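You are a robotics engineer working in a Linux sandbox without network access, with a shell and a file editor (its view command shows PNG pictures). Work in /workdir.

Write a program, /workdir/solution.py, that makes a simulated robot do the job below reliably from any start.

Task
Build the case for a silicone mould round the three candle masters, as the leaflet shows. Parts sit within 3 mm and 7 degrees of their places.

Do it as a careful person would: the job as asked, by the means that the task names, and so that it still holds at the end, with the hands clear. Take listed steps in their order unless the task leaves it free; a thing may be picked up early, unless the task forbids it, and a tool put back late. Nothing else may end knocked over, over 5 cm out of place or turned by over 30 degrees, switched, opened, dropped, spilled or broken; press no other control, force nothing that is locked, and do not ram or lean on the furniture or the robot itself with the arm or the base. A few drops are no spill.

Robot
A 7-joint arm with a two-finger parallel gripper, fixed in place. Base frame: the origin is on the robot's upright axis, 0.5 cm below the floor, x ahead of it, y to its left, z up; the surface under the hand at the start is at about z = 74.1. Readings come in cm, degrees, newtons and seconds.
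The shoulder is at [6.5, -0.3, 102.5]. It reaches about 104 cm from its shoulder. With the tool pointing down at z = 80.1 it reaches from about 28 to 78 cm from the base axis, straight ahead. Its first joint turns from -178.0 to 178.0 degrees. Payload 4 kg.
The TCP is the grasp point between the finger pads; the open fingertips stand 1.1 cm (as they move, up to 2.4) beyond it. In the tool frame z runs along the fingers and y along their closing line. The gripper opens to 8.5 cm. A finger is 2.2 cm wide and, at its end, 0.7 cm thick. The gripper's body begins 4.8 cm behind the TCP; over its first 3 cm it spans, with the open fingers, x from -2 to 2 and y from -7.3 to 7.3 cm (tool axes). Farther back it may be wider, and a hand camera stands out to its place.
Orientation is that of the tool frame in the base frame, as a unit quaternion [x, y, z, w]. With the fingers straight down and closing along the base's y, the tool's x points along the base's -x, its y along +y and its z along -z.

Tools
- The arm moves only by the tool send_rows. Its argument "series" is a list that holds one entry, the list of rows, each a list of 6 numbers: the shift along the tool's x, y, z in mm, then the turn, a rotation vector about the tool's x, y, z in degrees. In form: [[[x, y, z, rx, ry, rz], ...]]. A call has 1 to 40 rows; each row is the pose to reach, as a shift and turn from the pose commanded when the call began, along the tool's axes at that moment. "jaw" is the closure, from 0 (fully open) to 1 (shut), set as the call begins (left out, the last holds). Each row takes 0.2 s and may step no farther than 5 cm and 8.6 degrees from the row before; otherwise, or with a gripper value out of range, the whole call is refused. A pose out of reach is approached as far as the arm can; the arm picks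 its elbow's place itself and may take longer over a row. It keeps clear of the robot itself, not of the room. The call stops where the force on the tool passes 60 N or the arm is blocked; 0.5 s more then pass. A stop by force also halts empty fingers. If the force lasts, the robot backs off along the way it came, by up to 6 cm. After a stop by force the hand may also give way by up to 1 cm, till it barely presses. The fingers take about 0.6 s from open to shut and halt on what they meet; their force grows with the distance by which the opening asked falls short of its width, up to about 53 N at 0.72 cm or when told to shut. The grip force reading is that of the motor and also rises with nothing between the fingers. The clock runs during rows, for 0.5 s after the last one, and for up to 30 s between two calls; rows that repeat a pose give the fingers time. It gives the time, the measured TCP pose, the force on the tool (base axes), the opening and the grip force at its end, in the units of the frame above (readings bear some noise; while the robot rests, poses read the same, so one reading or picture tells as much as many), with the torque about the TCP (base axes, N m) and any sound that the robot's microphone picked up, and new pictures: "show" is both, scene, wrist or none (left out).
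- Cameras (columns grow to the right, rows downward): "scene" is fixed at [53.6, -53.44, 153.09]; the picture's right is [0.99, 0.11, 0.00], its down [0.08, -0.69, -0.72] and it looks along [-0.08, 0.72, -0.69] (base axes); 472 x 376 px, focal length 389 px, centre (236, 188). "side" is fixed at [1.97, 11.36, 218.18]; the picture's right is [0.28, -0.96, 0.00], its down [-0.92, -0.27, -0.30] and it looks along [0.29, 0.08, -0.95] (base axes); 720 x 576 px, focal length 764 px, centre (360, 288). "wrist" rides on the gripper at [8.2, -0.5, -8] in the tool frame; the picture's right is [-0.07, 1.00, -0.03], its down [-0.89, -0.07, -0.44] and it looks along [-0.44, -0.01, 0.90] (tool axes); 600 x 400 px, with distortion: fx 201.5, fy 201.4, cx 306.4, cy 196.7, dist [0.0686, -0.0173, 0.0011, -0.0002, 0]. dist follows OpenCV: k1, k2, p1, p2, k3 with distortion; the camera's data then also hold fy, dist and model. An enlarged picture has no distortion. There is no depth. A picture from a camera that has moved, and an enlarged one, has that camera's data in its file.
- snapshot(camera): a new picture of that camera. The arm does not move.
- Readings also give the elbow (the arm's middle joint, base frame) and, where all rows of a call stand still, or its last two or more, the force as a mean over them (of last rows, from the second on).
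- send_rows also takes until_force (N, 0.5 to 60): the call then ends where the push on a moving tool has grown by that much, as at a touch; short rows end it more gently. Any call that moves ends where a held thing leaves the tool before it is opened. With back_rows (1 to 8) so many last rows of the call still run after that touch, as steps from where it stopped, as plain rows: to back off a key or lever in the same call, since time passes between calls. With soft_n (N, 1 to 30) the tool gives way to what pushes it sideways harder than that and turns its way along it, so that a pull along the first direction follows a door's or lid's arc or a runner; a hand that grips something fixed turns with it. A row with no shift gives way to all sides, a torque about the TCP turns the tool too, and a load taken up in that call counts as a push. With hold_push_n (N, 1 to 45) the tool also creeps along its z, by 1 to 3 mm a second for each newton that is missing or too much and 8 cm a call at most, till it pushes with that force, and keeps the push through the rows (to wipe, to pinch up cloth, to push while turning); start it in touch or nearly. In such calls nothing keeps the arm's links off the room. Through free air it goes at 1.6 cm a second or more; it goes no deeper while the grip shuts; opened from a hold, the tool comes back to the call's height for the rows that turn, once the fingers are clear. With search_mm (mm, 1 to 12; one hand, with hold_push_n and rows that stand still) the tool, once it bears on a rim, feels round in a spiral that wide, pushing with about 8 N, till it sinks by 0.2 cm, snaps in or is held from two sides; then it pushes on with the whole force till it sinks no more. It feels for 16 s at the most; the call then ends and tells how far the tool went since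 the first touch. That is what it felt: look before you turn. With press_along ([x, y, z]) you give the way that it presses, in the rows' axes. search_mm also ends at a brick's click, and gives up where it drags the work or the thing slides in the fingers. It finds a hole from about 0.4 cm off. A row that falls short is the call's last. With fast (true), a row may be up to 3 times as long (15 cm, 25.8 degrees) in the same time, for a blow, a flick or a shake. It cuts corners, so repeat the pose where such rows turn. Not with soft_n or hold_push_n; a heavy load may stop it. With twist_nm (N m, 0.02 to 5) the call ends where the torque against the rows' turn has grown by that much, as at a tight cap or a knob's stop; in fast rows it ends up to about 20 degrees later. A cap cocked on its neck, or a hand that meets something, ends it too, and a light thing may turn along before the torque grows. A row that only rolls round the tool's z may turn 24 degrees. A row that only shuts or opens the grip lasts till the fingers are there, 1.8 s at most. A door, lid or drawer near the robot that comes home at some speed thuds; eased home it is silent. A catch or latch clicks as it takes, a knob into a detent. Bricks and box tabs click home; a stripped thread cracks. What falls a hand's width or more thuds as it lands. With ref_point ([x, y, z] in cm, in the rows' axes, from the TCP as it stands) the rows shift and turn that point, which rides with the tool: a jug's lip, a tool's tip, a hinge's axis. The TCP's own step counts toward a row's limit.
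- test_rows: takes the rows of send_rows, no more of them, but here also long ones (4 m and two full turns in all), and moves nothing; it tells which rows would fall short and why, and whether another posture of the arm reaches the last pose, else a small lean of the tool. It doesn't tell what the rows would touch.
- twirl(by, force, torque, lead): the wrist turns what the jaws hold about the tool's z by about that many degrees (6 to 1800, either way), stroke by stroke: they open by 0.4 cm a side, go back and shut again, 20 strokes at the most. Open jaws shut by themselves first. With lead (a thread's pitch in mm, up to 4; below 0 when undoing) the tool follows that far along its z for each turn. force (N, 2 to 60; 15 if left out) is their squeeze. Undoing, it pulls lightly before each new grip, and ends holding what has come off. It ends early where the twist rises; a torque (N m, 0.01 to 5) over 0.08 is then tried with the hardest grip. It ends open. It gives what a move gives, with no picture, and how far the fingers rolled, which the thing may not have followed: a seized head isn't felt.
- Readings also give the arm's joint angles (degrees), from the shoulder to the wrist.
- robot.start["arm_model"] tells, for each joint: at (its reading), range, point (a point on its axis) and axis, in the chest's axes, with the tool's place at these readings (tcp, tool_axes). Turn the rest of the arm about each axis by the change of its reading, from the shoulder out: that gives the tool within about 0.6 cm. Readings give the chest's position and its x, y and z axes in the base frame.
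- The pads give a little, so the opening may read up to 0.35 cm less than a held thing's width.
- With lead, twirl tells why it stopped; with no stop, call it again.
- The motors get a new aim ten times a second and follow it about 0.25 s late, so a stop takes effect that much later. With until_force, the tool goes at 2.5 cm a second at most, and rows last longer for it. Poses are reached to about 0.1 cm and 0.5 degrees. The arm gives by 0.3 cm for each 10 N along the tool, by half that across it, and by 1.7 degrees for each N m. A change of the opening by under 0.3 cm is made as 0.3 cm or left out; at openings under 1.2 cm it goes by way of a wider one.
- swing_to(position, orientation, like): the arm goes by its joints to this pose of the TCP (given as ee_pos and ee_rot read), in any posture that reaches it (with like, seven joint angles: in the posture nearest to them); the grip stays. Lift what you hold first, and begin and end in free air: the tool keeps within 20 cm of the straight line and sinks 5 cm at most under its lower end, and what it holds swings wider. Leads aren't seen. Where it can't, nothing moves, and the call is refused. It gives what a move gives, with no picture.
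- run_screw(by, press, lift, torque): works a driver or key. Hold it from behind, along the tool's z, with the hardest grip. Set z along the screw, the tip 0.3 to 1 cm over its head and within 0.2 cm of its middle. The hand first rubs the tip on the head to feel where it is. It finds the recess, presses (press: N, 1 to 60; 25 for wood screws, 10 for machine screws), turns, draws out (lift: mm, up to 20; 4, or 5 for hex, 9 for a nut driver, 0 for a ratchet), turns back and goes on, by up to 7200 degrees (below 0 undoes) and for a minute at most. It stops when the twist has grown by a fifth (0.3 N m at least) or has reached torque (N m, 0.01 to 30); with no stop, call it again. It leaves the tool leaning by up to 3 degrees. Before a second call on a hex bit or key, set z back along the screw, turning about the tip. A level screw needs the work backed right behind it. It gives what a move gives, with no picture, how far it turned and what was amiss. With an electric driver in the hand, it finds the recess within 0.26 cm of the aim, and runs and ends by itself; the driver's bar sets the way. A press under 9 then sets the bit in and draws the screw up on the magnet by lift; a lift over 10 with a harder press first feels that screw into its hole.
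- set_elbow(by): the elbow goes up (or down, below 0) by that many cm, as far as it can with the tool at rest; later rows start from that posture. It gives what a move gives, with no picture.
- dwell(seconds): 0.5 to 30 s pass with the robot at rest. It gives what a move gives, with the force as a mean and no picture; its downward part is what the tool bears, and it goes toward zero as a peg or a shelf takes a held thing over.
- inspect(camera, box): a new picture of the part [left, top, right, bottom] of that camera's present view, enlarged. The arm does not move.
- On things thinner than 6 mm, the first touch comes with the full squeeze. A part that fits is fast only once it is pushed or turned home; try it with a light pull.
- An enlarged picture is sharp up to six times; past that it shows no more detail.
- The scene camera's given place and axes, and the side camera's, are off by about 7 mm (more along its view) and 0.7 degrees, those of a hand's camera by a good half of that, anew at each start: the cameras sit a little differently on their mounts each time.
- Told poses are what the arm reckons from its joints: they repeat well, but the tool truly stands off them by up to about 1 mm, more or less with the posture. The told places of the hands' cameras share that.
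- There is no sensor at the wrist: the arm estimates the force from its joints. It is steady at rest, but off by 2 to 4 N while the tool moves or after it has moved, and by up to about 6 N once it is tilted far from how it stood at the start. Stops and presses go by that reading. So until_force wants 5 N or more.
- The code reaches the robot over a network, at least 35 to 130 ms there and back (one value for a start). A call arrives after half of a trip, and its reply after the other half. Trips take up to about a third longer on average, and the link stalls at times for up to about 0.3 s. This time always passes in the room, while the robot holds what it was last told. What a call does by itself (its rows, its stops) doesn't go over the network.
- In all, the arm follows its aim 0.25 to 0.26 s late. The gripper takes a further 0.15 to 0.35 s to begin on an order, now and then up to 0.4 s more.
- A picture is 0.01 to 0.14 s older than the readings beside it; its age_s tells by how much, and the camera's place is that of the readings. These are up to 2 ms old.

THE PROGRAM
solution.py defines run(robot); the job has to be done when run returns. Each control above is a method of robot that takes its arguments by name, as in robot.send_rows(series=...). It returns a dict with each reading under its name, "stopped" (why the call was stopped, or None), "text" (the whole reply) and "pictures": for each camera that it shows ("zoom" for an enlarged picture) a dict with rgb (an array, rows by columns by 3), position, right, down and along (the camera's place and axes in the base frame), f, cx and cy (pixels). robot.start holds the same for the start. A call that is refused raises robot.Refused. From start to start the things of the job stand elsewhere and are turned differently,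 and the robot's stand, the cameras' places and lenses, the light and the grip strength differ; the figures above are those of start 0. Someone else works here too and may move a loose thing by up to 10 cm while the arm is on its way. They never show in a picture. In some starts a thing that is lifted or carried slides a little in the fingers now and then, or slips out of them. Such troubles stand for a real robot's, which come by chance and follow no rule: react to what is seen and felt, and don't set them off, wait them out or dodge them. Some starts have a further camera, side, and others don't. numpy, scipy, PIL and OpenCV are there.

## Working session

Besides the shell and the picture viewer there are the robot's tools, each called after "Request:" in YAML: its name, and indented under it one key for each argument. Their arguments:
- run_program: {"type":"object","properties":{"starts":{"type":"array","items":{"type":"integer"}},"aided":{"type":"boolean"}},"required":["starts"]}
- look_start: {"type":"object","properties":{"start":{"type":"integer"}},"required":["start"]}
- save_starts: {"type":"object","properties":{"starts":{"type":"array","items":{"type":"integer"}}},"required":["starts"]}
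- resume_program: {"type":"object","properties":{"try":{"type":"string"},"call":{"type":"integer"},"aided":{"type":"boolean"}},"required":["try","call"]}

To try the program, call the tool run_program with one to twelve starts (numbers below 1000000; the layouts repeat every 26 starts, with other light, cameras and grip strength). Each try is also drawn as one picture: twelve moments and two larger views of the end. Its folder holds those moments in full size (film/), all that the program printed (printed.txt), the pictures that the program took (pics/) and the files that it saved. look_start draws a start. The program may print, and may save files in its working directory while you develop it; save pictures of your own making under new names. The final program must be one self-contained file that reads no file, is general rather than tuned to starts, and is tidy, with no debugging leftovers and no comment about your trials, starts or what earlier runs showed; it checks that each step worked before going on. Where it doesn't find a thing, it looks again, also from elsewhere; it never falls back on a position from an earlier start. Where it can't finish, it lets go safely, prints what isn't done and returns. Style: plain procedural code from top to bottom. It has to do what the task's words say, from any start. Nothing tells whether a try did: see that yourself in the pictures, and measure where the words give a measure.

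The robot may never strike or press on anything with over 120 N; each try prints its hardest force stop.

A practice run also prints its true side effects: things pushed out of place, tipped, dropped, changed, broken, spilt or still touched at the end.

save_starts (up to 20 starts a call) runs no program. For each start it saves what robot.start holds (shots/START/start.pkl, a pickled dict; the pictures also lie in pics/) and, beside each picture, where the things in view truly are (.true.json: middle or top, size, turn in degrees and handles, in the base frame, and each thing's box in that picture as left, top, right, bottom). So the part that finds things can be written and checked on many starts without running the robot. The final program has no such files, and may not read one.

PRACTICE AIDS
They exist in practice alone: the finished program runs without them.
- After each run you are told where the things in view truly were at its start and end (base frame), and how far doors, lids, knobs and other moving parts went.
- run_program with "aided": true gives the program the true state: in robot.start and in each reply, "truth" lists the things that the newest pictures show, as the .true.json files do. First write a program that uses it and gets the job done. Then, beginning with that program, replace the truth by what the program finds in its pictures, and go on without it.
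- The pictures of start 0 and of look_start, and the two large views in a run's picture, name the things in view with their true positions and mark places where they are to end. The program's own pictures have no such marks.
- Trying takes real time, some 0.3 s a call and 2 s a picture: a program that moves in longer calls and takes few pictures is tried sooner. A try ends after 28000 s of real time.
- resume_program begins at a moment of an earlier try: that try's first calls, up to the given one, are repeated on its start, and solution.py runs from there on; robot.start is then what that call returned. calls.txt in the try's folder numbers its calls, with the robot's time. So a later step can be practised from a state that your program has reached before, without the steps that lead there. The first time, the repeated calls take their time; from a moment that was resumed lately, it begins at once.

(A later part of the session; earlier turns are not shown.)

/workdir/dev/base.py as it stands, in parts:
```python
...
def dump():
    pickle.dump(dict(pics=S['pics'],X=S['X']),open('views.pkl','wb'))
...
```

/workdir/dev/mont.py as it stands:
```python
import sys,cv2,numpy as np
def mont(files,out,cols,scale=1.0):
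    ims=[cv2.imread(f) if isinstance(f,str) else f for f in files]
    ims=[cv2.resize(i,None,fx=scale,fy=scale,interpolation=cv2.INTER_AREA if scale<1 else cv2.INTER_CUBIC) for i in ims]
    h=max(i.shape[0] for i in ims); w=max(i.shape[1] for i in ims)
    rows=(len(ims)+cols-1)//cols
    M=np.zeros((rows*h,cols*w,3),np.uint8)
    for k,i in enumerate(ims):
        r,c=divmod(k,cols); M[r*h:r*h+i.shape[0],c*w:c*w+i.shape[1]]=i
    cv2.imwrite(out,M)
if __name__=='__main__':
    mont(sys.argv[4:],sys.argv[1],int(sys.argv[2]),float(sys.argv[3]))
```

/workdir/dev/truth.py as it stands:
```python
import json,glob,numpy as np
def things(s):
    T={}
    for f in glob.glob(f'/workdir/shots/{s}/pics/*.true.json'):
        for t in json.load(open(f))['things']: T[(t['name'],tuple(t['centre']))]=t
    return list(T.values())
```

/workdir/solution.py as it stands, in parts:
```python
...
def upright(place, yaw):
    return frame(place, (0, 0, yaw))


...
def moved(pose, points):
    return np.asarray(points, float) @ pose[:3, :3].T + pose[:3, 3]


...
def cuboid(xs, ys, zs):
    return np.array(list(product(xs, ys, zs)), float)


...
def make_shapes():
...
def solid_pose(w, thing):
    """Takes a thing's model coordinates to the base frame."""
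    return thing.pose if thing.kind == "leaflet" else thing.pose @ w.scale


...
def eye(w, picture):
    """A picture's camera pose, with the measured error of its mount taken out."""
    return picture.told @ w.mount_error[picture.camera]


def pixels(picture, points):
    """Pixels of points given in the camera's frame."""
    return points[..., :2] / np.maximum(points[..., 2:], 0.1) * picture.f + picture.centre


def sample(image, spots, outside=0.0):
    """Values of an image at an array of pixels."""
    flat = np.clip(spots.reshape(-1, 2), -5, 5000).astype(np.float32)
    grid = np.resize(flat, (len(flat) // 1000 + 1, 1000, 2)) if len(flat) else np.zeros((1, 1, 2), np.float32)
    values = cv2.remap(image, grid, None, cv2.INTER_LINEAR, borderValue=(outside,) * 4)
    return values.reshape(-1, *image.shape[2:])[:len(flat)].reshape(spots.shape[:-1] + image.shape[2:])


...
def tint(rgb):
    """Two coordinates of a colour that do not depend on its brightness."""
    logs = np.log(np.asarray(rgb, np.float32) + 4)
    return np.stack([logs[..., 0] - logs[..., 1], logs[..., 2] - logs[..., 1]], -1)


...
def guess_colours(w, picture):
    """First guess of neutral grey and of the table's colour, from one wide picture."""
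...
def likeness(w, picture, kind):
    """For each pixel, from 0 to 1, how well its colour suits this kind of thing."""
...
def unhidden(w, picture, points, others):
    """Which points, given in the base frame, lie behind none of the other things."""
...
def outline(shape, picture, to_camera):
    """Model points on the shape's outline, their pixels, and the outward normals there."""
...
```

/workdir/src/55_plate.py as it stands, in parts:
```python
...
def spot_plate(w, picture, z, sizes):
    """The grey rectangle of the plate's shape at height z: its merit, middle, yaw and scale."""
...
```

Request:
run_program:
  starts: [1,2,3,4,5,6,8,9,11,14,20,23]
  aided: true

```text
start 1: the program ran to its end; ended at 64 s after 32 calls; force stops 0; side effects: none; picture: runs/009_start1/film.png
truly, at the start (base frame, cm): mould case plate middle [51.7, 42.6, 79.5], turned 127.0 degrees; corner post middle [50.9, 18.3, 82.6], turned -44.0 degrees; corner post middle [55.8, 15.3, 82.6], turned -39.0 degrees; corner post middle [54.9, 5.6, 82.6], turned -68.0 degrees; corner post middle [59.4, 14.2, 82.6], turned -46.0 degrees; bubble candle master middle [17.7, 54.4, 80.9], turned -45.0 degrees; fluted candle master middle [30.7, 35.8, 80.9], turned -45.0 degrees; stepped candle master middle [27.5, 42.6, 80.9], turned -48.0 degrees; long wall panel middle [30.3, 62.4, 82.2], turned 150.0 degrees; short wall panel middle [28.3, 58.9, 82.2], turned 150.0 degrees; tie bar middle [39.4, 64.2, 79.1], turned -106.0 degrees; long wall panel middle [68.9, 20.7, 82.2], turned 135.0 degrees; short wall panel middle [66.1, 17.8, 82.2], turned 135.0 degrees; tie bar middle [63.1, 2.6, 79.1], turned 19.0 degrees; panel block middle [67.5, 19.2, 79.3], turned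 -45.0 degrees
truly, at the end (base frame, cm): mould case plate middle [51.7, 42.6, 79.5], turned 127.0 degrees; corner post middle [50.9, 18.3, 82.6], turned -44.0 degrees; corner post middle [55.8, 15.3, 82.6], turned -39.0 degrees; corner post middle [54.9, 5.6, 82.6], turned -68.0 degrees; corner post middle [59.4, 14.2, 82.6], turned -46.0 degrees; bubble candle master middle [17.7, 54.4, 80.9], turned -45.0 degrees; fluted candle master middle [30.7, 35.8, 80.9], turned -45.0 degrees; stepped candle master middle [27.5, 42.6, 80.9], turned -48.0 degrees; long wall panel middle [30.3, 62.4, 82.2], turned 150.0 degrees; short wall panel middle [28.3, 58.9, 82.2], turned 150.0 degrees; tie bar middle [39.4, 64.2, 79.1], turned -106.0 degrees; long wall panel middle [68.9, 20.7, 82.2], turned 135.0 degrees; short wall panel middle [66.1, 17.8, 82.2], turned 135.0 degrees; tie bar middle [63.1, 2.6, 79.1], turned 19.0 degrees; panel block middle [67.5, 19.2, 79.3], turned -45.0 degrees
True (array([51.2, 42.8, 78.8]), np.float64(0.904)) True [51.68 42.62 78.39] 0.916

start 2: the program ran to its end; ended at 63 s after 32 calls; force stops 0; side effects: none; picture: runs/009_start2/film.png
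truly, at the start (base frame, cm): mould case plate middle [58.7, 36.4, 74.3], turned 145.0 degrees; corner post middle [45.2, 14.5, 77.4], turned -59.0 degrees; corner post middle [46.7, 10.6, 77.4], turned -55.0 degrees; corner post middle [69.3, 6.8, 77.4], turned -6.0 degrees; corner post middle [56.6, 14.2, 77.4], turned -46.0 degrees; bubble candle master middle [29.9, 52.9, 75.6], turned 171.0 degrees; fluted candle master middle [46.9, 25.1, 75.7], turned 12.0 degrees; stepped candle master middle [24.1, 71.9, 75.6], turned 117.0 degrees; long wall panel middle [45.3, 63.9, 76.9], turned 85.0 degrees; short wall panel middle [41.1, 64.2, 76.9], turned 85.0 degrees; tie bar middle [36.1, 46.1, 73.9], turned -83.0 degrees; long wall panel middle [78.1, 21.0, 76.9], turned 137.0 degrees; short wall panel middle [75.3, 18.0, 76.9], turned 137.0 degrees; tie bar middle [72.1, -5.3, 73.9], turned 16.0 degrees; panel block middle [43.2, 64.1, 74.1], turned -95.0 degrees
truly, at the end (base frame, cm): mould case plate middle [58.7, 36.4, 74.3], turned 145.0 degrees; corner post middle [45.2, 14.5, 77.4], turned -59.0 degrees; corner post middle [46.7, 10.6, 77.4], turned -55.0 degrees; corner post middle [69.3, 6.8, 77.4], turned -6.0 degrees; corner post middle [56.6, 14.2, 77.4], turned -46.0 degrees; bubble candle master middle [29.9, 52.9, 75.6], turned 171.0 degrees; fluted candle master middle [46.9, 25.1, 75.7], turned 12.0 degrees; stepped candle master middle [24.1, 71.9, 75.6], turned 117.0 degrees; long wall panel middle [45.3, 63.9, 76.9], turned 85.0 degrees; short wall panel middle [41.1, 64.2, 76.9], turned 85.0 degrees; tie bar middle [36.1, 46.1, 73.9], turned -83.0 degrees; long wall panel middle [78.1, 21.0, 76.9], turned 137.0 degrees; short wall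 panel middle [75.3, 18.0, 76.9], turned 137.0 degrees; tie bar middle [72.1, -5.3, 73.9], turned 16.0 degrees; panel block middle [76.7, 19.5, 74.1], turned -43.0 degrees
True (array([59. , 36.6, 72.6]), np.float64(0.957)) True [58.73 36.42 73.11] 0.947

start 3: the program ran to its end; ended at 62 s after 32 calls; force stops 0; side effects: none; picture: runs/009_start3/film.png
truly, at the start (base frame, cm): mould case plate middle [59.2, 23.8, 73.3], turned 50.0 degrees; corner post middle [60.5, 8.9, 76.1], turned -88.0 degrees; corner post middle [56.4, 1.9, 76.1], turned -80.0 degrees; corner post middle [66.1, 4.3, 76.1], turned -63.0 degrees; corner post middle [66.5, -5.8, 76.1], turned -77.0 degrees; bubble candle master middle [55.9, 40.4, 74.5], turned -150.0 degrees; fluted candle master middle [35.8, 46.5, 74.6], turned -179.0 degrees; stepped candle master middle [36.0, 36.5, 74.5], turned 39.0 degrees; long wall panel middle [47.6, 62.2, 75.7], turned 151.0 degrees; short wall panel middle [45.6, 58.6, 75.7], turned 151.0 degrees; tie bar middle [23.5, 69.1, 72.9], turned -70.0 degrees; long wall panel middle [73.8, 11.4, 75.7], turned 130.0 degrees; short wall panel middle [70.7, 8.8, 75.7], turned 130.0 degrees; tie bar middle [76.9, -10.5, 72.9], turned 160.0 degrees; panel block middle [72.2, 10.1, 73.1], turned -50.0 degrees
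truly, at the end (base frame, cm): mould case plate middle [59.2, 23.8, 73.3], turned 50.0 degrees; corner post middle [60.5, 8.9, 76.1], turned -88.0 degrees; corner post middle [56.4, 1.9, 76.1], turned -80.0 degrees; corner post middle [66.1, 4.3, 76.1], turned -63.0 degrees; corner post middle [66.5, -5.8, 76.1], turned -77.0 degrees; bubble candle master middle [55.9, 40.4, 74.5], turned -150.0 degrees; fluted candle master middle [35.8, 46.5, 74.6], turned -179.0 degrees; stepped candle master middle [36.0, 36.5, 74.5], turned 39.0 degrees; long wall panel middle [47.6, 62.2, 75.7], turned 151.0 degrees; short wall panel middle [45.6, 58.6, 75.7], turned 151.0 degrees; tie bar middle [23.5, 69.1, 72.9], turned -70.0 degrees; long wall panel middle [73.8, 11.4, 75.7], turned 130.0 degrees; short wall panel middle [70.7, 8.8, 75.7], turned 130.0 degrees; tie bar middle [76.9, -10.5, 72.9], turned 160.0 degrees; panel block middle [72.2, 10.1, 73.1], turned -50.0 degrees
True (array([59.3, 24.3, 72.2]), np.float64(0.951)) True [59.12 23.78 72.04] 0.925

start 4: the program crashed; ended at 50 s after 31 calls; force stops 0; side effects: none; picture: runs/009_start4/film.png
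truly, at the start (base frame, cm): mould case plate middle [45.6, 44.8, 76.4], turned 140.0 degrees; corner post middle [48.0, 24.7, 79.3], turned -44.0 degrees; corner post middle [59.1, 20.2, 79.3], turned -27.0 degrees; corner post middle [66.2, 17.2, 79.3], turned -65.0 degrees; corner post middle [79.9, 11.8, 79.3], turned -21.0 degrees; bubble candle master middle [41.2, 75.9, 77.7], turned 138.0 degrees; fluted candle master middle [22.2, 45.7, 77.7], turned -6.0 degrees; stepped candle master middle [8.9, 53.0, 77.7], turned -122.0 degrees; long wall panel middle [22.1, 69.2, 78.9], turned 134.0 degrees; short wall panel middle [18.5, 65.7, 78.9], turned 134.0 degrees; tie bar middle [1.4, 60.5, 76.0], turned -21.0 degrees; long wall panel middle [72.4, 30.7, 78.9], turned 123.0 degrees; short wall panel middle [68.2, 28.0, 78.9], turned 123.0 degrees; tie bar middle [48.2, 19.3, 76.0], turned 49.0 degrees; panel block middle [70.3, 29.4, 76.2], turned -57.0 degrees
truly, at the end (base frame, cm): mould case plate middle [45.6, 44.8, 76.4], turned 140.0 degrees; corner post middle [48.0, 24.7, 79.3], turned -44.0 degrees; corner post middle [59.1, 20.2, 79.3], turned -27.0 degrees; corner post middle [66.2, 17.2, 79.3], turned -65.0 degrees; corner post middle [79.9, 11.8, 79.3], turned -21.0 degrees; bubble candle master middle [41.2, 75.9, 77.7], turned 138.0 degrees; fluted candle master middle [22.2, 45.7, 77.7], turned -6.0 degrees; stepped candle master middle [8.9, 53.0, 77.7], turned -122.0 degrees; long wall panel middle [22.1, 69.2, 78.9], turned 134.0 degrees; short wall panel middle [18.5, 65.7, 78.9], turned 134.0 degrees; tie bar middle [1.4, 60.5, 76.0], turned -21.0 degrees; long wall panel middle [72.4, 30.7, 78.9], turned 123.0 degrees; short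 wall panel middle [68.2, 28.0, 78.9], turned 123.0 degrees; tie bar middle [48.2, 19.3, 76.0], turned 49.0 degrees; panel block middle [70.3, 29.4, 76.2], turned -57.0 degrees; leaflet middle [76.0, 64.8, 88.9], turned -30.0 degrees
Traceback (most recent call last):
  File "solution.py", line 672, in run
    ok=find_plate(w); a=(w.plate.pose[:3,3].round(1),w.scale[0,0].round(3))
                         ^^^^^^^
AttributeError: 'types.SimpleNamespace' object has no attribute 'plate'

start 5: the program ran to its end; ended at 62 s after 32 calls; force stops 0; side effects: none; picture: runs/009_start5/film.png
truly, at the start (base frame, cm): mould case plate middle [63.4, 27.1, 66.1], turned -54.0 degrees; corner post middle [48.9, 8.2, 68.8], turned -50.0 degrees; corner post middle [50.0, 0.6, 68.8], turned -45.0 degrees; corner post middle [65.0, 4.2, 68.8], turned -20.0 degrees; corner post middle [60.6, -0.2, 68.8], turned -77.0 degrees; bubble candle master middle [43.0, 31.5, 67.3], turned 70.0 degrees; fluted candle master middle [24.4, 68.2, 67.4], turned -135.0 degrees; stepped candle master middle [48.0, 17.9, 67.3], turned 36.0 degrees; long wall panel middle [41.1, 46.8, 68.4], turned 90.0 degrees; short wall panel middle [36.7, 46.7, 68.4], turned 90.0 degrees; tie bar middle [31.3, 64.8, 65.8], turned 150.0 degrees; long wall panel middle [78.9, 6.3, 68.4], turned 114.0 degrees; short wall panel middle [74.9, 4.6, 68.4], turned -66.0 degrees; tie bar middle [64.4, -20.7, 65.8], turned 30.0 degrees; panel block middle [38.9, 46.7, 66.0], turned -90.0 degrees
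truly, at the end (base frame, cm): mould case plate middle [63.4, 27.1, 66.1], turned -54.0 degrees; corner post middle [48.9, 8.2, 68.8], turned -50.0 degrees; corner post middle [50.0, 0.6, 68.8], turned -45.0 degrees; corner post middle [65.0, 4.2, 68.8], turned -20.0 degrees; corner post middle [60.6, -0.2, 68.8], turned -77.0 degrees; bubble candle master middle [43.0, 31.5, 67.3], turned 70.0 degrees; fluted candle master middle [24.4, 68.2, 67.4], turned -135.0 degrees; stepped candle master middle [48.0, 17.9, 67.3], turned 36.0 degrees; long wall panel middle [41.1, 46.8, 68.4], turned 90.0 degrees; short wall panel middle [36.7, 46.7, 68.4], turned 90.0 degrees; tie bar middle [31.3, 64.8, 65.8], turned 150.0 degrees; long wall panel middle [78.9, 6.3, 68.4], turned 114.0 degrees; short wall panel middle [74.9, 4.6, 68.4], turned -66.0 degrees; tie bar middle [64.4, -20.7, 65.8], turned 30.0 degrees; panel block middle [76.9, 5.4, 66.0], turned -66.0 degrees
True (array([63.8, 27.1, 64.4]), np.float64(1.011)) True [63.38 27.13 65.  ] 0.993

start 6: the program ran to its end; ended at 60 s after 31 calls; force stops 0; side effects: none; picture: runs/009_start6/film.png
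truly, at the start (base frame, cm): mould case plate middle [28.4, 43.4, 75.8], turned 95.0 degrees; corner post middle [49.1, 27.3, 78.6], turned -7.0 degrees; corner post middle [47.9, 20.4, 78.6], turned -47.0 degrees; corner post middle [55.2, 22.4, 78.6], turned -40.0 degrees; corner post middle [46.7, 12.9, 78.6], turned -8.0 degrees; bubble candle master middle [5.6, 45.1, 77.0], turned 134.0 degrees; fluted candle master middle [-0.7, 78.0, 77.1], turned 171.0 degrees; stepped candle master middle [-18.8, 57.9, 77.0], turned 11.0 degrees; long wall panel middle [3.4, 63.4, 78.2], turned 133.0 degrees; short wall panel middle [-0.2, 60.0, 78.2], turned 133.0 degrees; tie bar middle [16.6, 69.0, 75.4], turned -164.0 degrees; long wall panel middle [60.0, 35.5, 78.2], turned 149.0 degrees; short wall panel middle [57.4, 31.2, 78.2], turned 149.0 degrees; tie bar middle [64.7, 7.1, 75.4], turned 39.0 degrees; panel block middle [1.6, 61.7, 75.6], turned -47.0 degrees
truly, at the end (base frame, cm): mould case plate middle [28.4, 43.4, 75.8], turned 95.0 degrees; corner post middle [49.1, 27.3, 78.6], turned -7.0 degrees; corner post middle [47.9, 20.4, 78.6], turned -47.0 degrees; corner post middle [55.2, 22.4, 78.6], turned -40.0 degrees; corner post middle [46.7, 12.9, 78.6], turned -8.0 degrees; bubble candle master middle [5.6, 45.1, 77.0], turned 134.0 degrees; fluted candle master middle [-0.7, 78.0, 77.1], turned 171.0 degrees; stepped candle master middle [-18.8, 57.9, 77.0], turned 11.0 degrees; long wall panel middle [3.4, 63.4, 78.2], turned 133.0 degrees; short wall panel middle [-0.2, 60.0, 78.2], turned 133.0 degrees; tie bar middle [16.6, 69.0, 75.4], turned -164.0 degrees; long wall panel middle [60.0, 35.5, 78.2], turned 149.0 degrees; short wall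 panel middle [57.4, 31.2, 78.2], turned 149.0 degrees; tie bar middle [64.7, 7.1, 75.4], turned 39.0 degrees; panel block middle [58.7, 33.4, 75.6], turned -31.0 degrees; leaflet middle [56.1, 58.4, 87.3], turned -41.0 degrees
True (array([28.6, 42.5, 73.8]), np.float64(1.181)) True [28.39 43.3  74.58] 1.138
REFUSED swing_to it found no way there; nothing moved
no travel

start 8: the program ran to its end; ended at 61 s after 30 calls; force stops 0; side effects: none; picture: runs/009_start8/film.png
truly, at the start (base frame, cm): mould case plate middle [49.7, 25.5, 65.8], turned 23.0 degrees; corner post middle [52.8, 16.0, 68.7], turned -37.0 degrees; corner post middle [49.9, 10.1, 68.7], turned -39.0 degrees; corner post middle [55.6, 9.3, 68.7], turned -96.0 degrees; corner post middle [65.1, 11.2, 68.7], turned -62.0 degrees; bubble candle master middle [27.6, 41.6, 67.1], turned 32.0 degrees; fluted candle master middle [51.2, 55.3, 67.1], turned 113.0 degrees; stepped candle master middle [56.7, 41.9, 67.1], turned 2.0 degrees; long wall panel middle [45.5, 45.4, 68.3], turned 91.0 degrees; short wall panel middle [41.7, 45.3, 68.3], turned 91.0 degrees; tie bar middle [20.9, 57.6, 65.4], turned 165.0 degrees; long wall panel middle [81.0, 12.9, 68.3], turned 124.0 degrees; short wall panel middle [77.8, 10.7, 68.3], turned 124.0 degrees; tie bar middle [69.1, -13.9, 65.4], turned -145.0 degrees; panel block middle [43.6, 45.4, 65.6], turned -89.0 degrees
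truly, at the end (base frame, cm): mould case plate middle [49.7, 25.5, 65.8], turned 23.0 degrees; corner post middle [52.8, 16.0, 68.7], turned -37.0 degrees; corner post middle [49.9, 10.1, 68.7], turned -39.0 degrees; corner post middle [55.6, 9.3, 68.7], turned -96.0 degrees; corner post middle [65.1, 11.2, 68.7], turned -62.0 degrees; bubble candle master middle [27.6, 41.6, 67.1], turned 32.0 degrees; fluted candle master middle [51.2, 55.3, 67.1], turned 113.0 degrees; stepped candle master middle [56.7, 41.9, 67.1], turned 2.0 degrees; long wall panel middle [45.5, 45.4, 68.3], turned 91.0 degrees; short wall panel middle [41.7, 45.3, 68.3], turned 91.0 degrees; tie bar middle [20.9, 57.6, 65.4], turned 165.0 degrees; long wall panel middle [81.0, 12.9, 68.3], turned 124.0 degrees; short wall panel middle [77.8, 10.7, 68.3], turned 124.0 degrees; tie bar middle [69.1, -13.9, 65.4], turned -145.0 degrees; panel block middle [79.4, 11.8, 65.6], turned -56.0 degrees
True (array([49.7, 25.6, 63.8]), np.float64(0.861)) True [49.72 25.58 64.64] 0.868

start 9: the program ran to its end; ended at 62 s after 32 calls; force stops 0; side effects: none; picture: runs/009_start9/film.png
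truly, at the start (base frame, cm): mould case plate middle [50.3, 35.4, 75.3], turned 7.0 degrees; corner post middle [53.6, 17.0, 78.2], turned -52.0 degrees; corner post middle [50.0, 10.7, 78.2], turned -60.0 degrees; corner post middle [60.3, 7.0, 78.2], turned -103.0 degrees; corner post middle [71.2, -1.4, 78.2], turned -55.0 degrees; bubble candle master middle [25.6, 46.1, 76.6], turned 28.0 degrees; fluted candle master middle [60.4, 64.1, 76.6], turned 171.0 degrees; stepped candle master middle [20.1, 56.3, 76.6], turned -80.0 degrees; long wall panel middle [34.0, 57.0, 77.8], turned 106.0 degrees; short wall panel middle [29.7, 55.8, 77.8], turned 106.0 degrees; tie bar middle [25.6, 73.4, 74.9], turned 54.0 degrees; long wall panel middle [67.9, 16.0, 77.8], turned 131.0 degrees; short wall panel middle [64.5, 13.0, 77.8], turned 131.0 degrees; tie bar middle [73.7, -12.4, 74.9], turned 16.0 degrees; panel block middle [31.8, 56.4, 75.1], turned -74.0 degrees
truly, at the end (base frame, cm): mould case plate middle [50.3, 35.4, 75.3], turned 7.0 degrees; corner post middle [53.6, 17.0, 78.2], turned -52.0 degrees; corner post middle [50.0, 10.7, 78.2], turned -60.0 degrees; corner post middle [60.3, 7.0, 78.2], turned -103.0 degrees; corner post middle [71.2, -1.4, 78.2], turned -55.0 degrees; bubble candle master middle [25.6, 46.1, 76.6], turned 28.0 degrees; fluted candle master middle [60.4, 64.1, 76.6], turned 171.0 degrees; stepped candle master middle [20.1, 56.3, 76.6], turned -80.0 degrees; long wall panel middle [34.0, 57.0, 77.8], turned 106.0 degrees; short wall panel middle [29.7, 55.8, 77.8], turned 106.0 degrees; tie bar middle [25.6, 73.4, 74.9], turned 54.0 degrees; long wall panel middle [67.9, 16.0, 77.8], turned 131.0 degrees; short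 wall panel middle [64.5, 13.0, 77.8], turned 131.0 degrees; tie bar middle [73.7, -12.4, 74.9], turned 16.0 degrees; panel block middle [66.2, 14.5, 75.1], turned -49.0 degrees
True (array([51. , 35.6, 73.2]), np.float64(1.096)) True [50.41 35.34 73.93] 1.032

start 11: the program ran to its end; ended at 63 s after 30 calls; force stops 0; side effects: none; picture: runs/009_start11/film.png
truly, at the start (base frame, cm): mould case plate middle [33.6, 31.8, 73.6], turned -148.0 degrees; corner post middle [38.0, 57.5, 76.8], turned -47.0 degrees; corner post middle [48.0, 26.8, 76.8], turned -41.0 degrees; corner post middle [50.3, 7.8, 76.8], turned -5.0 degrees; corner post middle [51.3, 2.4, 76.8], turned -81.0 degrees; bubble candle master middle [6.2, 51.2, 75.0], turned 131.0 degrees; fluted candle master middle [55.6, 20.0, 75.1], turned -42.0 degrees; stepped candle master middle [24.1, 43.4, 75.0], turned 169.0 degrees; long wall panel middle [15.3, 66.8, 76.3], turned 110.0 degrees; short wall panel middle [10.8, 65.2, 76.3], turned 110.0 degrees; tie bar middle [-5.7, 67.2, 73.2], turned 44.0 degrees; long wall panel middle [73.4, 26.1, 76.3], turned 134.0 degrees; short wall panel middle [69.9, 22.8, 76.3], turned 134.0 degrees; tie bar middle [72.5, 0.4, 73.2], turned -22.0 degrees
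truly, at the end (base frame, cm): mould case plate middle [33.6, 31.8, 73.6], turned -148.0 degrees; corner post middle [38.0, 57.5, 76.8], turned -47.0 degrees; corner post middle [48.0, 26.8, 76.8], turned -41.0 degrees; corner post middle [50.3, 7.8, 76.8], turned -5.0 degrees; corner post middle [51.3, 2.4, 76.8], turned -81.0 degrees; bubble candle master middle [6.2, 51.2, 75.0], turned 131.0 degrees; fluted candle master middle [55.6, 20.0, 75.1], turned -42.0 degrees; stepped candle master middle [24.1, 43.4, 75.0], turned 169.0 degrees; long wall panel middle [15.3, 66.8, 76.3], turned 110.0 degrees; short wall panel middle [10.8, 65.2, 76.3], turned 110.0 degrees; tie bar middle [-5.7, 67.2, 73.2], turned 44.0 degrees; long wall panel middle [73.4, 26.1, 76.3], turned 134.0 degrees; short wall panel middle [69.9, 22.8, 76.3], turned 134.0 degrees; tie bar middle [72.5, 0.4, 73.2], turned -22.0 degrees; panel block middle [71.6, 24.5, 73.4], turned -46.0 degrees
True (array([33.2, 32.1, 71.7]), np.float64(1.112)) True [33.52 31.69 72.66] 1.09

start 14: the program ran to its end; ended at 65 s after 31 calls; force stops 0; side effects: none; picture: runs/009_start14/film.png
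truly, at the start (base frame, cm): mould case plate middle [39.3, 53.6, 76.7], turned -89.0 degrees; corner post middle [35.1, 31.9, 80.0], turned -40.0 degrees; corner post middle [38.6, 27.3, 80.0], turned -34.0 degrees; corner post middle [57.9, 19.3, 80.0], turned -63.0 degrees; corner post middle [59.7, 23.4, 80.0], turned -49.0 degrees; bubble candle master middle [31.0, 80.9, 78.2], turned -38.0 degrees; fluted candle master middle [14.5, 57.6, 78.2], turned 0.0 degrees; stepped candle master middle [3.8, 64.0, 78.2], turned 43.0 degrees; long wall panel middle [23.4, 78.6, 79.5], turned 140.0 degrees; short wall panel middle [20.9, 75.6, 79.5], turned 140.0 degrees; tie bar middle [13.3, 69.3, 76.3], turned -10.0 degrees; long wall panel middle [58.0, 44.2, 79.5], turned 160.0 degrees; short wall panel middle [56.6, 40.5, 79.5], turned 160.0 degrees; tie bar middle [42.5, 29.5, 76.3], turned 38.0 degrees
truly, at the end (base frame, cm): mould case plate middle [39.3, 53.6, 76.7], turned -89.0 degrees; corner post middle [35.1, 31.9, 80.0], turned -40.0 degrees; corner post middle [38.6, 27.3, 80.0], turned -34.0 degrees; corner post middle [57.9, 19.3, 80.0], turned -63.0 degrees; corner post middle [59.7, 23.4, 80.0], turned -49.0 degrees; bubble candle master middle [31.0, 80.9, 78.2], turned -38.0 degrees; fluted candle master middle [14.5, 57.6, 78.2], turned 0.0 degrees; stepped candle master middle [3.8, 64.0, 78.2], turned 43.0 degrees; long wall panel middle [23.4, 78.6, 79.5], turned 140.0 degrees; short wall panel middle [20.9, 75.6, 79.5], turned 140.0 degrees; tie bar middle [13.3, 69.3, 76.3], turned -10.0 degrees; long wall panel middle [58.0, 44.2, 79.5], turned 160.0 degrees; short wall panel middle [56.6, 40.5, 79.5], turned 160.0 degrees;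 tie bar middle [42.5, 29.5, 76.3], turned 38.0 degrees; panel block middle [57.3, 42.3, 76.5], turned -20.0 degrees
True (array([39.4, 53.4, 77. ]), np.float64(0.851)) True [39.32 53.58 75.66] 0.9
REFUSED swing_to it found no way there; nothing moved
no travel

start 20: the program ran to its end; ended at 61 s after 30 calls; force stops 0; side effects: none; picture: runs/009_start20/film.png
truly, at the start (base frame, cm): mould case plate middle [47.8, 37.2, 66.5], turned 132.0 degrees; corner post middle [59.2, 15.4, 69.1], turned -88.0 degrees; corner post middle [47.1, 14.2, 69.1], turned -47.0 degrees; corner post middle [62.1, 11.6, 69.1], turned -49.0 degrees; corner post middle [58.7, 8.5, 69.1], turned -46.0 degrees; bubble candle master middle [57.3, 59.3, 67.7], turned -11.0 degrees; fluted candle master middle [30.0, 57.3, 67.7], turned 37.0 degrees; stepped candle master middle [30.8, 48.2, 67.7], turned 180.0 degrees; long wall panel middle [39.9, 68.8, 68.7], turned 141.0 degrees; short wall panel middle [37.0, 65.4, 68.7], turned 141.0 degrees; tie bar middle [22.6, 65.4, 66.2], turned -95.0 degrees; long wall panel middle [72.0, 17.4, 68.7], turned 125.0 degrees; short wall panel middle [68.3, 14.8, 68.7], turned 125.0 degrees; tie bar middle [58.2, 3.8, 66.2], turned 117.0 degrees; panel block middle [70.1, 16.1, 66.4], turned -55.0 degrees
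truly, at the end (base frame, cm): mould case plate middle [47.8, 37.2, 66.5], turned 132.0 degrees; corner post middle [59.2, 15.4, 69.1], turned -88.0 degrees; corner post middle [47.1, 14.2, 69.1], turned -47.0 degrees; corner post middle [62.1, 11.6, 69.1], turned -49.0 degrees; corner post middle [58.7, 8.5, 69.1], turned -46.0 degrees; bubble candle master middle [57.3, 59.3, 67.7], turned -11.0 degrees; fluted candle master middle [30.0, 57.3, 67.7], turned 37.0 degrees; stepped candle master middle [30.8, 48.2, 67.7], turned 180.0 degrees; long wall panel middle [39.9, 68.8, 68.7], turned 141.0 degrees; short wall panel middle [37.0, 65.4, 68.7], turned 141.0 degrees; tie bar middle [22.6, 65.4, 66.2], turned -95.0 degrees; long wall panel middle [72.0, 17.4, 68.7], turned 125.0 degrees; short wall panel middle [68.3, 14.8, 68.7], turned 125.0 degrees; tie bar middle [58.2, 3.8, 66.2], turned 117.0 degrees; panel block middle [70.1, 16.1, 66.4], turned -55.0 degrees
True (array([47.5, 37.1, 64.9]), np.float64(1.057)) True [47.71 37.14 65.5 ] 1.023

start 23: the program ran to its end; ended at 63 s after 30 calls; force stops 0; side effects: none; picture: runs/009_start23/film.png
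truly, at the start (base frame, cm): mould case plate middle [49.7, 4.3, 75.9], turned 134.0 degrees; corner post middle [47.0, -13.0, 78.8], turned -81.0 degrees; corner post middle [56.9, -20.0, 78.8], turned -64.0 degrees; corner post middle [46.5, -22.7, 78.8], turned -48.0 degrees; corner post middle [54.6, -31.8, 78.8], turned -50.0 degrees; bubble candle master middle [44.1, 60.3, 77.2], turned 27.0 degrees; fluted candle master middle [32.0, 47.9, 77.2], turned -49.0 degrees; stepped candle master middle [45.0, 31.4, 77.2], turned -48.0 degrees; long wall panel middle [66.7, 38.0, 78.4], turned 64.0 degrees; short wall panel middle [62.2, 40.1, 78.4], turned 64.0 degrees; tie bar middle [46.6, 45.0, 75.5], turned -76.0 degrees; long wall panel middle [71.2, -20.2, 78.4], turned 84.0 degrees; short wall panel middle [66.3, -19.7, 78.4], turned 84.0 degrees; tie bar middle [88.3, -24.7, 75.5], turned 178.0 degrees; panel block middle [64.5, 39.0, 75.7], turned -116.0 degrees
truly, at the end (base frame, cm): mould case plate middle [49.7, 4.3, 75.9], turned 134.0 degrees; corner post middle [47.0, -13.0, 78.8], turned -81.0 degrees; corner post middle [56.9, -20.0, 78.8], turned -64.0 degrees; corner post middle [46.5, -22.7, 78.8], turned -48.0 degrees; corner post middle [54.6, -31.8, 78.8], turned -50.0 degrees; bubble candle master middle [44.1, 60.3, 77.2], turned 27.0 degrees; fluted candle master middle [32.0, 47.9, 77.2], turned -49.0 degrees; stepped candle master middle [45.0, 31.4, 77.2], turned -48.0 degrees; long wall panel middle [66.7, 38.0, 78.4], turned 64.0 degrees; short wall panel middle [62.2, 40.1, 78.4], turned 64.0 degrees; tie bar middle [46.6, 45.0, 75.5], turned -76.0 degrees; long wall panel middle [71.2, -20.2, 78.4], turned 84.0 degrees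; short wall panel middle [66.3, -19.7, 78.4], turned 84.0 degrees; tie bar middle [88.3, -24.7, 75.5], turned 178.0 degrees; panel block middle [68.8, -20.0, 75.7], turned -96.0 degrees
True (array([50.2,  5. , 74. ]), np.float64(1.139)) True [49.88  4.38 74.61] 1.135
```

```bash
cd /workdir
cat > dev/replay.py <<'E'
import sys,pickle,glob,cv2,copy; sys.path.insert(0,'/workdir/dev')
from truth import things
import numpy as np
class Refused(Exception): pass
class Play:
    Refused=Refused
    def __init__(s,d):
        s.start,s.log=pickle.load(open(d+'/log.pkl','rb')); s.k=0; s.files=sorted(glob.glob(d+'/pics/*_zoom.png')); s.j=0
    def __getattr__(s,n):
        if n.startswith('__'): raise AttributeError
        def f(**k):
            m,_,r=s.log[s.k]; s.k+=1; assert m==n
            if isinstance(r,str): raise Refused(r)
            if n=='inspect': r['pictures']['zoom']['rgb']=cv2.imread(s.files[s.j])[:,:,::-1].copy(); s.j+=1
            return r
        return f
if __name__=='__main__':
    out={}
    for d in sorted(glob.glob('runs/00[89]_*')):
        G={}; exec(open(d+'/solution.py').read(),G)
        W=[];P=[]; mw=G['make_world']; mp=G['make_picture']
        G['make_world']=lambda r:(W.append(mw(r)),W[-1])[1]
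        def mk(w,c,s):
            p=mp(w,c,s); p.tool=w.tool; p.gap=w.gap; p.cal=w.calibrated; p.raw=s['rgb']; P.append(p); return p
        G['make_picture']=mk; G['Rec']=lambda r:r; pl=Play(d); pl.save=lambda:0
        try: G['run'](pl)
        except Exception as e: print(d,e)
        w=W[0]; w.robot=G['SimpleNamespace'](start=pl.start); w.shapes=None
        for p in P: p.maps={}; p.rgb=None; p.free=p.free>0
        out[int(d.split('start')[1])]=(w,P,things(int(d.split('start')[1])))
    pickle.dump(out,open('dev/sets.pkl','wb'))
E
python3 dev/replay.py >/dev/null
cat > dev/lib.py <<'E'
import sys,glob,pickle,time; sys.path.insert(0,'/workdir/dev')
from mont import mont
for _f in sorted(glob.glob('/workdir/src/*.py')): exec(compile(open(_f).read(),_f,'exec'))
np.set_printoptions(precision=2,suppress=True,linewidth=170)
SH=make_shapes()
def sets(only=None):
    for k,(w,P,T) in sorted(pickle.load(open('/workdir/dev/sets.pkl','rb')).items()):
        if only and k not in only: continue
        w.shapes=SH
        for p in P: p.rgb=cv2.GaussianBlur(p.raw.astype(np.float32),(0,0),0.8); p.free=p.free.astype(np.float32)
        yield k,w,P,T
        for p in P: p.rgb=None; p.maps={}; p.free=None
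KIND={'mould':'plate','corner':'post','panel':'block'}
def kind_of(t): n=t['name'].split()[0]; return KIND.get(n,n)
def true_thing(t):
    k=kind_of(t); return SimpleNamespace(kind=k,pose=upright([*t['centre'][:2],t['foot_top_z'][0]],t['yaw']+(90 if k=='tie' else 0)),placed=False)
def draw(w,p,things,im=None,col=(0,255,0)):
    im=np.clip(p.rgb[:,:,::-1],0,255).astype('uint8').copy() if im is None else im
    for t in things:
        for q in outline(w.shapes[t.kind],p,inv(eye(w,p))@solid_pose(w,t))[1]:
            if 0<=q[0]<im.shape[1]-1 and 0<=q[1]<im.shape[0]-1: im[int(round(q[1])),int(round(q[0]))]=col
    return im
E
cat > dev/col.py <<'E'
from lib import *
im=np.full((900,1000,3),255,np.uint8)
C=dict(bubble=(200,0,255),fluted=(255,0,0),stepped=(0,200,200),tie=(0,100,255),long=(200,200,0),post=(0,0,0),block=(0,160,0),table=(30,60,120))
St={}
for k,w,P,T in sets():
    if k==4:
        p=P[1]; print('4:',w.grey,w.table_colour); guess_colours(w,P[0]); mont([p.raw[:,:,::-1],cv2.cvtColor((likeness(w,p,'plate')*255).astype('uint8'),8)],'pics/m2.png',2,.7); continue
    w.scale[2,2]=[t for t in T if 'post' in t['name']][0]['size'][2]/8.5
    th=[true_thing(t) for t in T]; cols={}
    for p in P:
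        if not p.cal: continue
        for t in th:
            pts={'plate':cuboid(np.linspace(-8,8,9),(-3,3),[1.6]),'bubble':cuboid((-1,0,1),(-1,0,1),(1,2.5,4)),'fluted':cuboid((-1,0,1),(-1,0,1),(1,2.5,4)),'stepped':cuboid((-.7,0,.7),(-.7,0,.7),(1,2,3)),'post':cuboid((-.4,.4),(-.4,.4),(1,2,3,4)),'tie':cuboid((-3,-1,1,3),(-.3,.3),(.5,1)),'long':cuboid((-7,-3,0,3,7),[0],(3,4,5)),'block':cuboid((-9,-7,7,9),(-1,1),[2])}.get(t.kind)
            if pts is None: continue
            Q=moved(solid_pose(w,t),pts); u=pixels(p,moved(inv(eye(w,p)),Q)); ok=(sample(p.free,u)>.9)&unhidden(w,p,Q,[o for o in th if o is not t])
            cols.setdefault(t.kind,[]).append(sample(p.rgb,u[ok]))
        Q=moved(solid_pose(w,w.plate),cuboid(np.linspace(-15,15,9),(-10,10),[0])); u=pixels(p,moved(inv(eye(w,p)),Q)); cols.setdefault('table',[]).append(sample(p.rgb,u[sample(p.free,u)>.9]))
    cols={a:np.vstack(b) for a,b in cols.items()}; g=np.median(cols['plate'],0)
    print(k,'grey',g.round(),'guess',tint(w.grey)-tint(g),'table',np.median(tint(cols['table'])-tint(g),0),'%.2f'%(np.median(cols['table'].max(1))/g.max()),'post v',np.percentile((cols['post']/g).max(1),[20,50,80]),'tie',np.median(tint(cols['tie'])-tint(g),0),'bub',np.median(tint(cols['bubble'])-tint(g),0),np.percentile((cols['bubble']/g).max(1),[20,80]))
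    for a,c in C.items():
        for t in tint(cols.get(a,np.zeros((0,3))))-tint(g): cv2.circle(im,(int(450+t[0]*350),int(280-t[1]*300)),1,c,-1)
for v in np.arange(-2,2,.25):
    cv2.line(im,(int(450+v*350),0),(int(450+v*350),900),(200,200,200) if v%1 else (90,90,90)); cv2.line(im,(0,int(280-v*300)),(1000,int(280-v*300)),(200,200,200) if v%1 else (90,90,90))
cv2.imwrite('pics/m1.png',im)
E
python3 dev/col.py
```

```text
1 grey [104. 106. 112.] guess [ 0.02 -0.03] table [ 0.19 -0.21] 0.94 post v [0.22 0.3  0.36] tie [ 0.72 -0.71] bub [0.5  0.12] [0.85 1.3 ]
2 grey [120. 112. 106.] guess [ 0.01 -0.03] table [ 0.24 -0.41] 0.93 post v [0.18 0.26 0.35] tie [ 0.57 -1.64] bub [ 0.44 -0.06] [0.86 1.32]
3 grey [112. 107.  95.] guess [ 0.   -0.02] table [ 0.25 -0.14] 0.89 post v [0.23 0.29 0.36] tie [ 0.56 -1.02] bub [0.39 0.01] [1.03 1.34]
4: [146.11 137.39 137.99] [137.12  96.35  72.7 ]
5 grey [124. 111. 106.] guess [ 0.01 -0.02] table [ 0.22 -0.08] 0.91 post v [0.22 0.3  0.36] tie [ 0.73 -1.73] bub [0.51 0.05] [0.92 1.44]
6 grey [88. 93. 85.] guess [ 0.02 -0.02] table [ 0.13 -0.3 ] 0.74 post v [0.2  0.26 0.35] tie [ 0.77 -0.83] bub [0.52 0.13] [0.91 1.35]
7 grey [126. 118. 110.] guess [ 0. -0.] table [ 0.24 -0.05] 0.81 post v [0.24 0.29 0.36] tie [ 0.55 -1.28] bub [ 0.4  -0.04] [0.89 1.18]
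8 grey [ 97. 100. 102.] guess [ 0.01 -0.02] table [ 0.18 -0.33] 0.87 post v [0.2  0.28 0.36] tie [ 0.69 -0.83] bub [0.49 0.08] [0.71 1.08]
9 grey [105.  98.  98.] guess [0.01 0.  ] table [ 0.15 -0.35] 0.82 post v [0.21 0.29 0.35] tie [ 0.69 -0.81] bub [0.47 0.08] [0.85 1.26]
11 grey [106.  99.  96.] guess [ 0.01 -0.02] table [ 0.32 -0.15] 0.84 post v [0.19 0.26 0.34] tie [ 0.66 -1.58] bub [ 0.48 -0.  ] [0.71 1.19]
14 grey [100. 107. 105.] guess [0.01 0.  ] table [ 0.23 -0.32] 0.84 post v [0.18 0.29 0.35] tie [ 0.58 -0.75] bub [0.4  0.04] [0.85 1.18]
20 grey [111. 113. 106.] guess [ 0.02 -0.02] table [ 0.26 -0.26] 0.88 post v [0.23 0.29 0.38] tie [ 0.58 -1.02] bub [0.41 0.01] [0.96 1.22]
22 grey [107. 111. 103.] guess [ 0.03 -0.02] table [ 0.28 -0.21] 0.88 post v [0.19 0.28 0.41] tie [ 0.78 -0.75] bub [0.53 0.14] [0.97 1.31]
23 grey [106. 109. 112.] guess [ 0.01 -0.01] table [ 0.14 -0.24] 0.89 post v [0.18 0.25 0.35] tie [ 0.66 -0.79] bub [0.44 0.07] [0.73 1.11]
```

View /workdir/pics/m1.png

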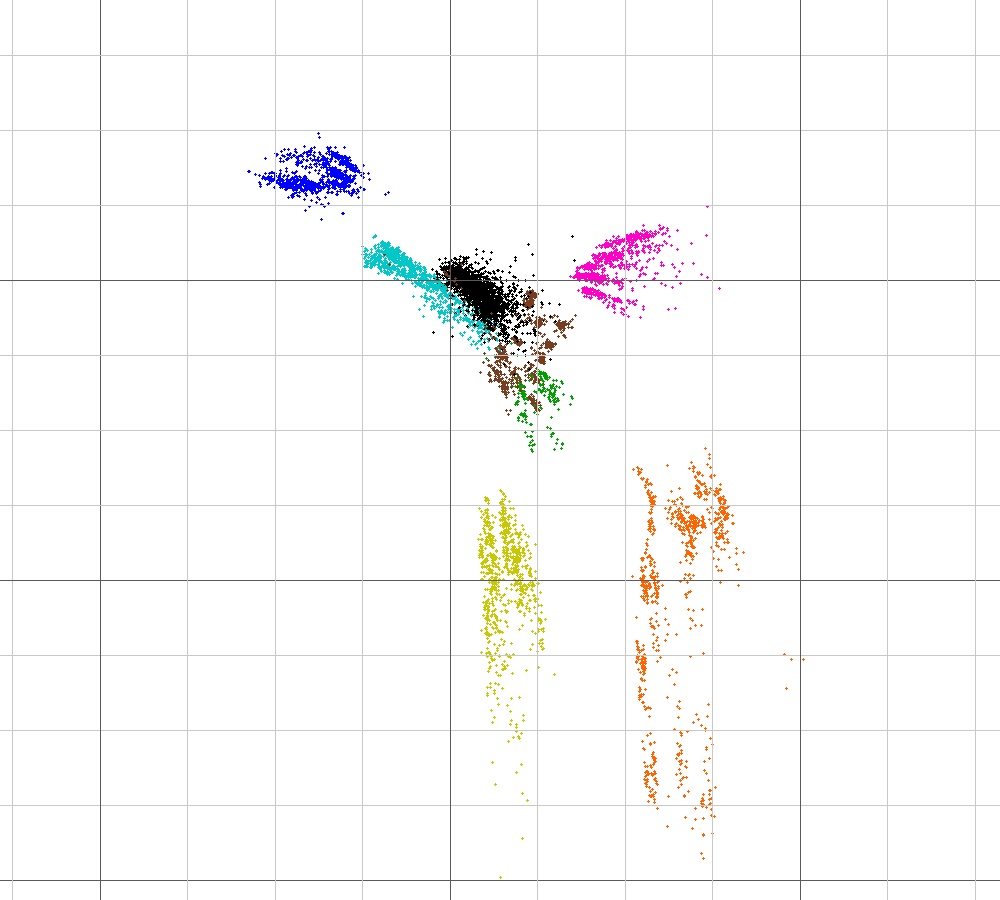

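View /workdir/pics/m2.png

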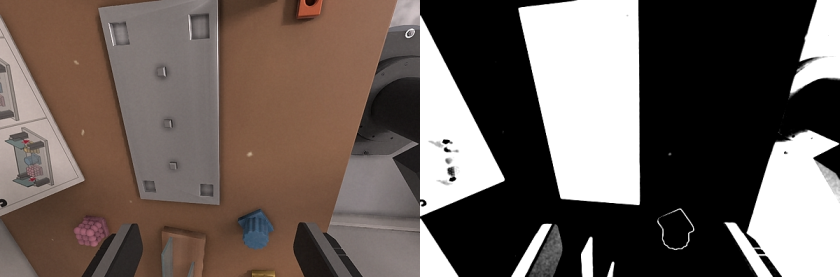

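```bash
cd /workdir
cat > dev/t1.py <<'E'
from lib import *
ims=[]
for k,w,P,T in sets([4,9,11]):
    if k==4:
        guess_colours(w,P[0]); lev=w.robot.start['ee_pos'][2]-28
        for p in P[:3]: print(eye(w,p)[:3,3],spot_plate(w,p,lev,np.geomspace(0.68,1.45,20)))
    else:
        p=P[-3]; M=inv(eye(w,p))@p.tool
        for sg in(-1,1):
            B=cuboid((-1.1,1.1),(sg*4.265,sg*4.965),(1.09-3.75,1.09)); u=pixels(p,moved(M,B)); c=u[1::2].mean(0).astype(int)-[45,25]
            im=cv2.resize((np.clip(p.raw[c[1]:c[1]+90,c[0]:c[0]+90,::-1]/180,0,1)**.7*255).astype('uint8'),None,fx=4,fy=4,interpolation=cv2.INTER_CUBIC)
            for q in u: cv2.circle(im,tuple(((q-c+.5)*4).astype(int).tolist()),2,(0,255,0),-1)
            ims.append(im)
mont(ims,'pics/m1.png',4,1)
E
python3 dev/t1.py
```

```text
[ 42.11  34.31 109.12] (np.float64(0.7648701232281623), array([45.78, 46.78, 72.79]), 141, np.float64(1.2865980322201598))
[ 42.52  31.1  108.84] (np.float64(0.8240920022124052), array([62.42, 71.57, 72.79]), 150, np.float64(0.9353537629740465))
[ 51.55  41.87 108.79] (np.float64(0.7638090134326108), array([44.39, 45.74, 72.79]), 141, np.float64(1.2865980322201598))
```

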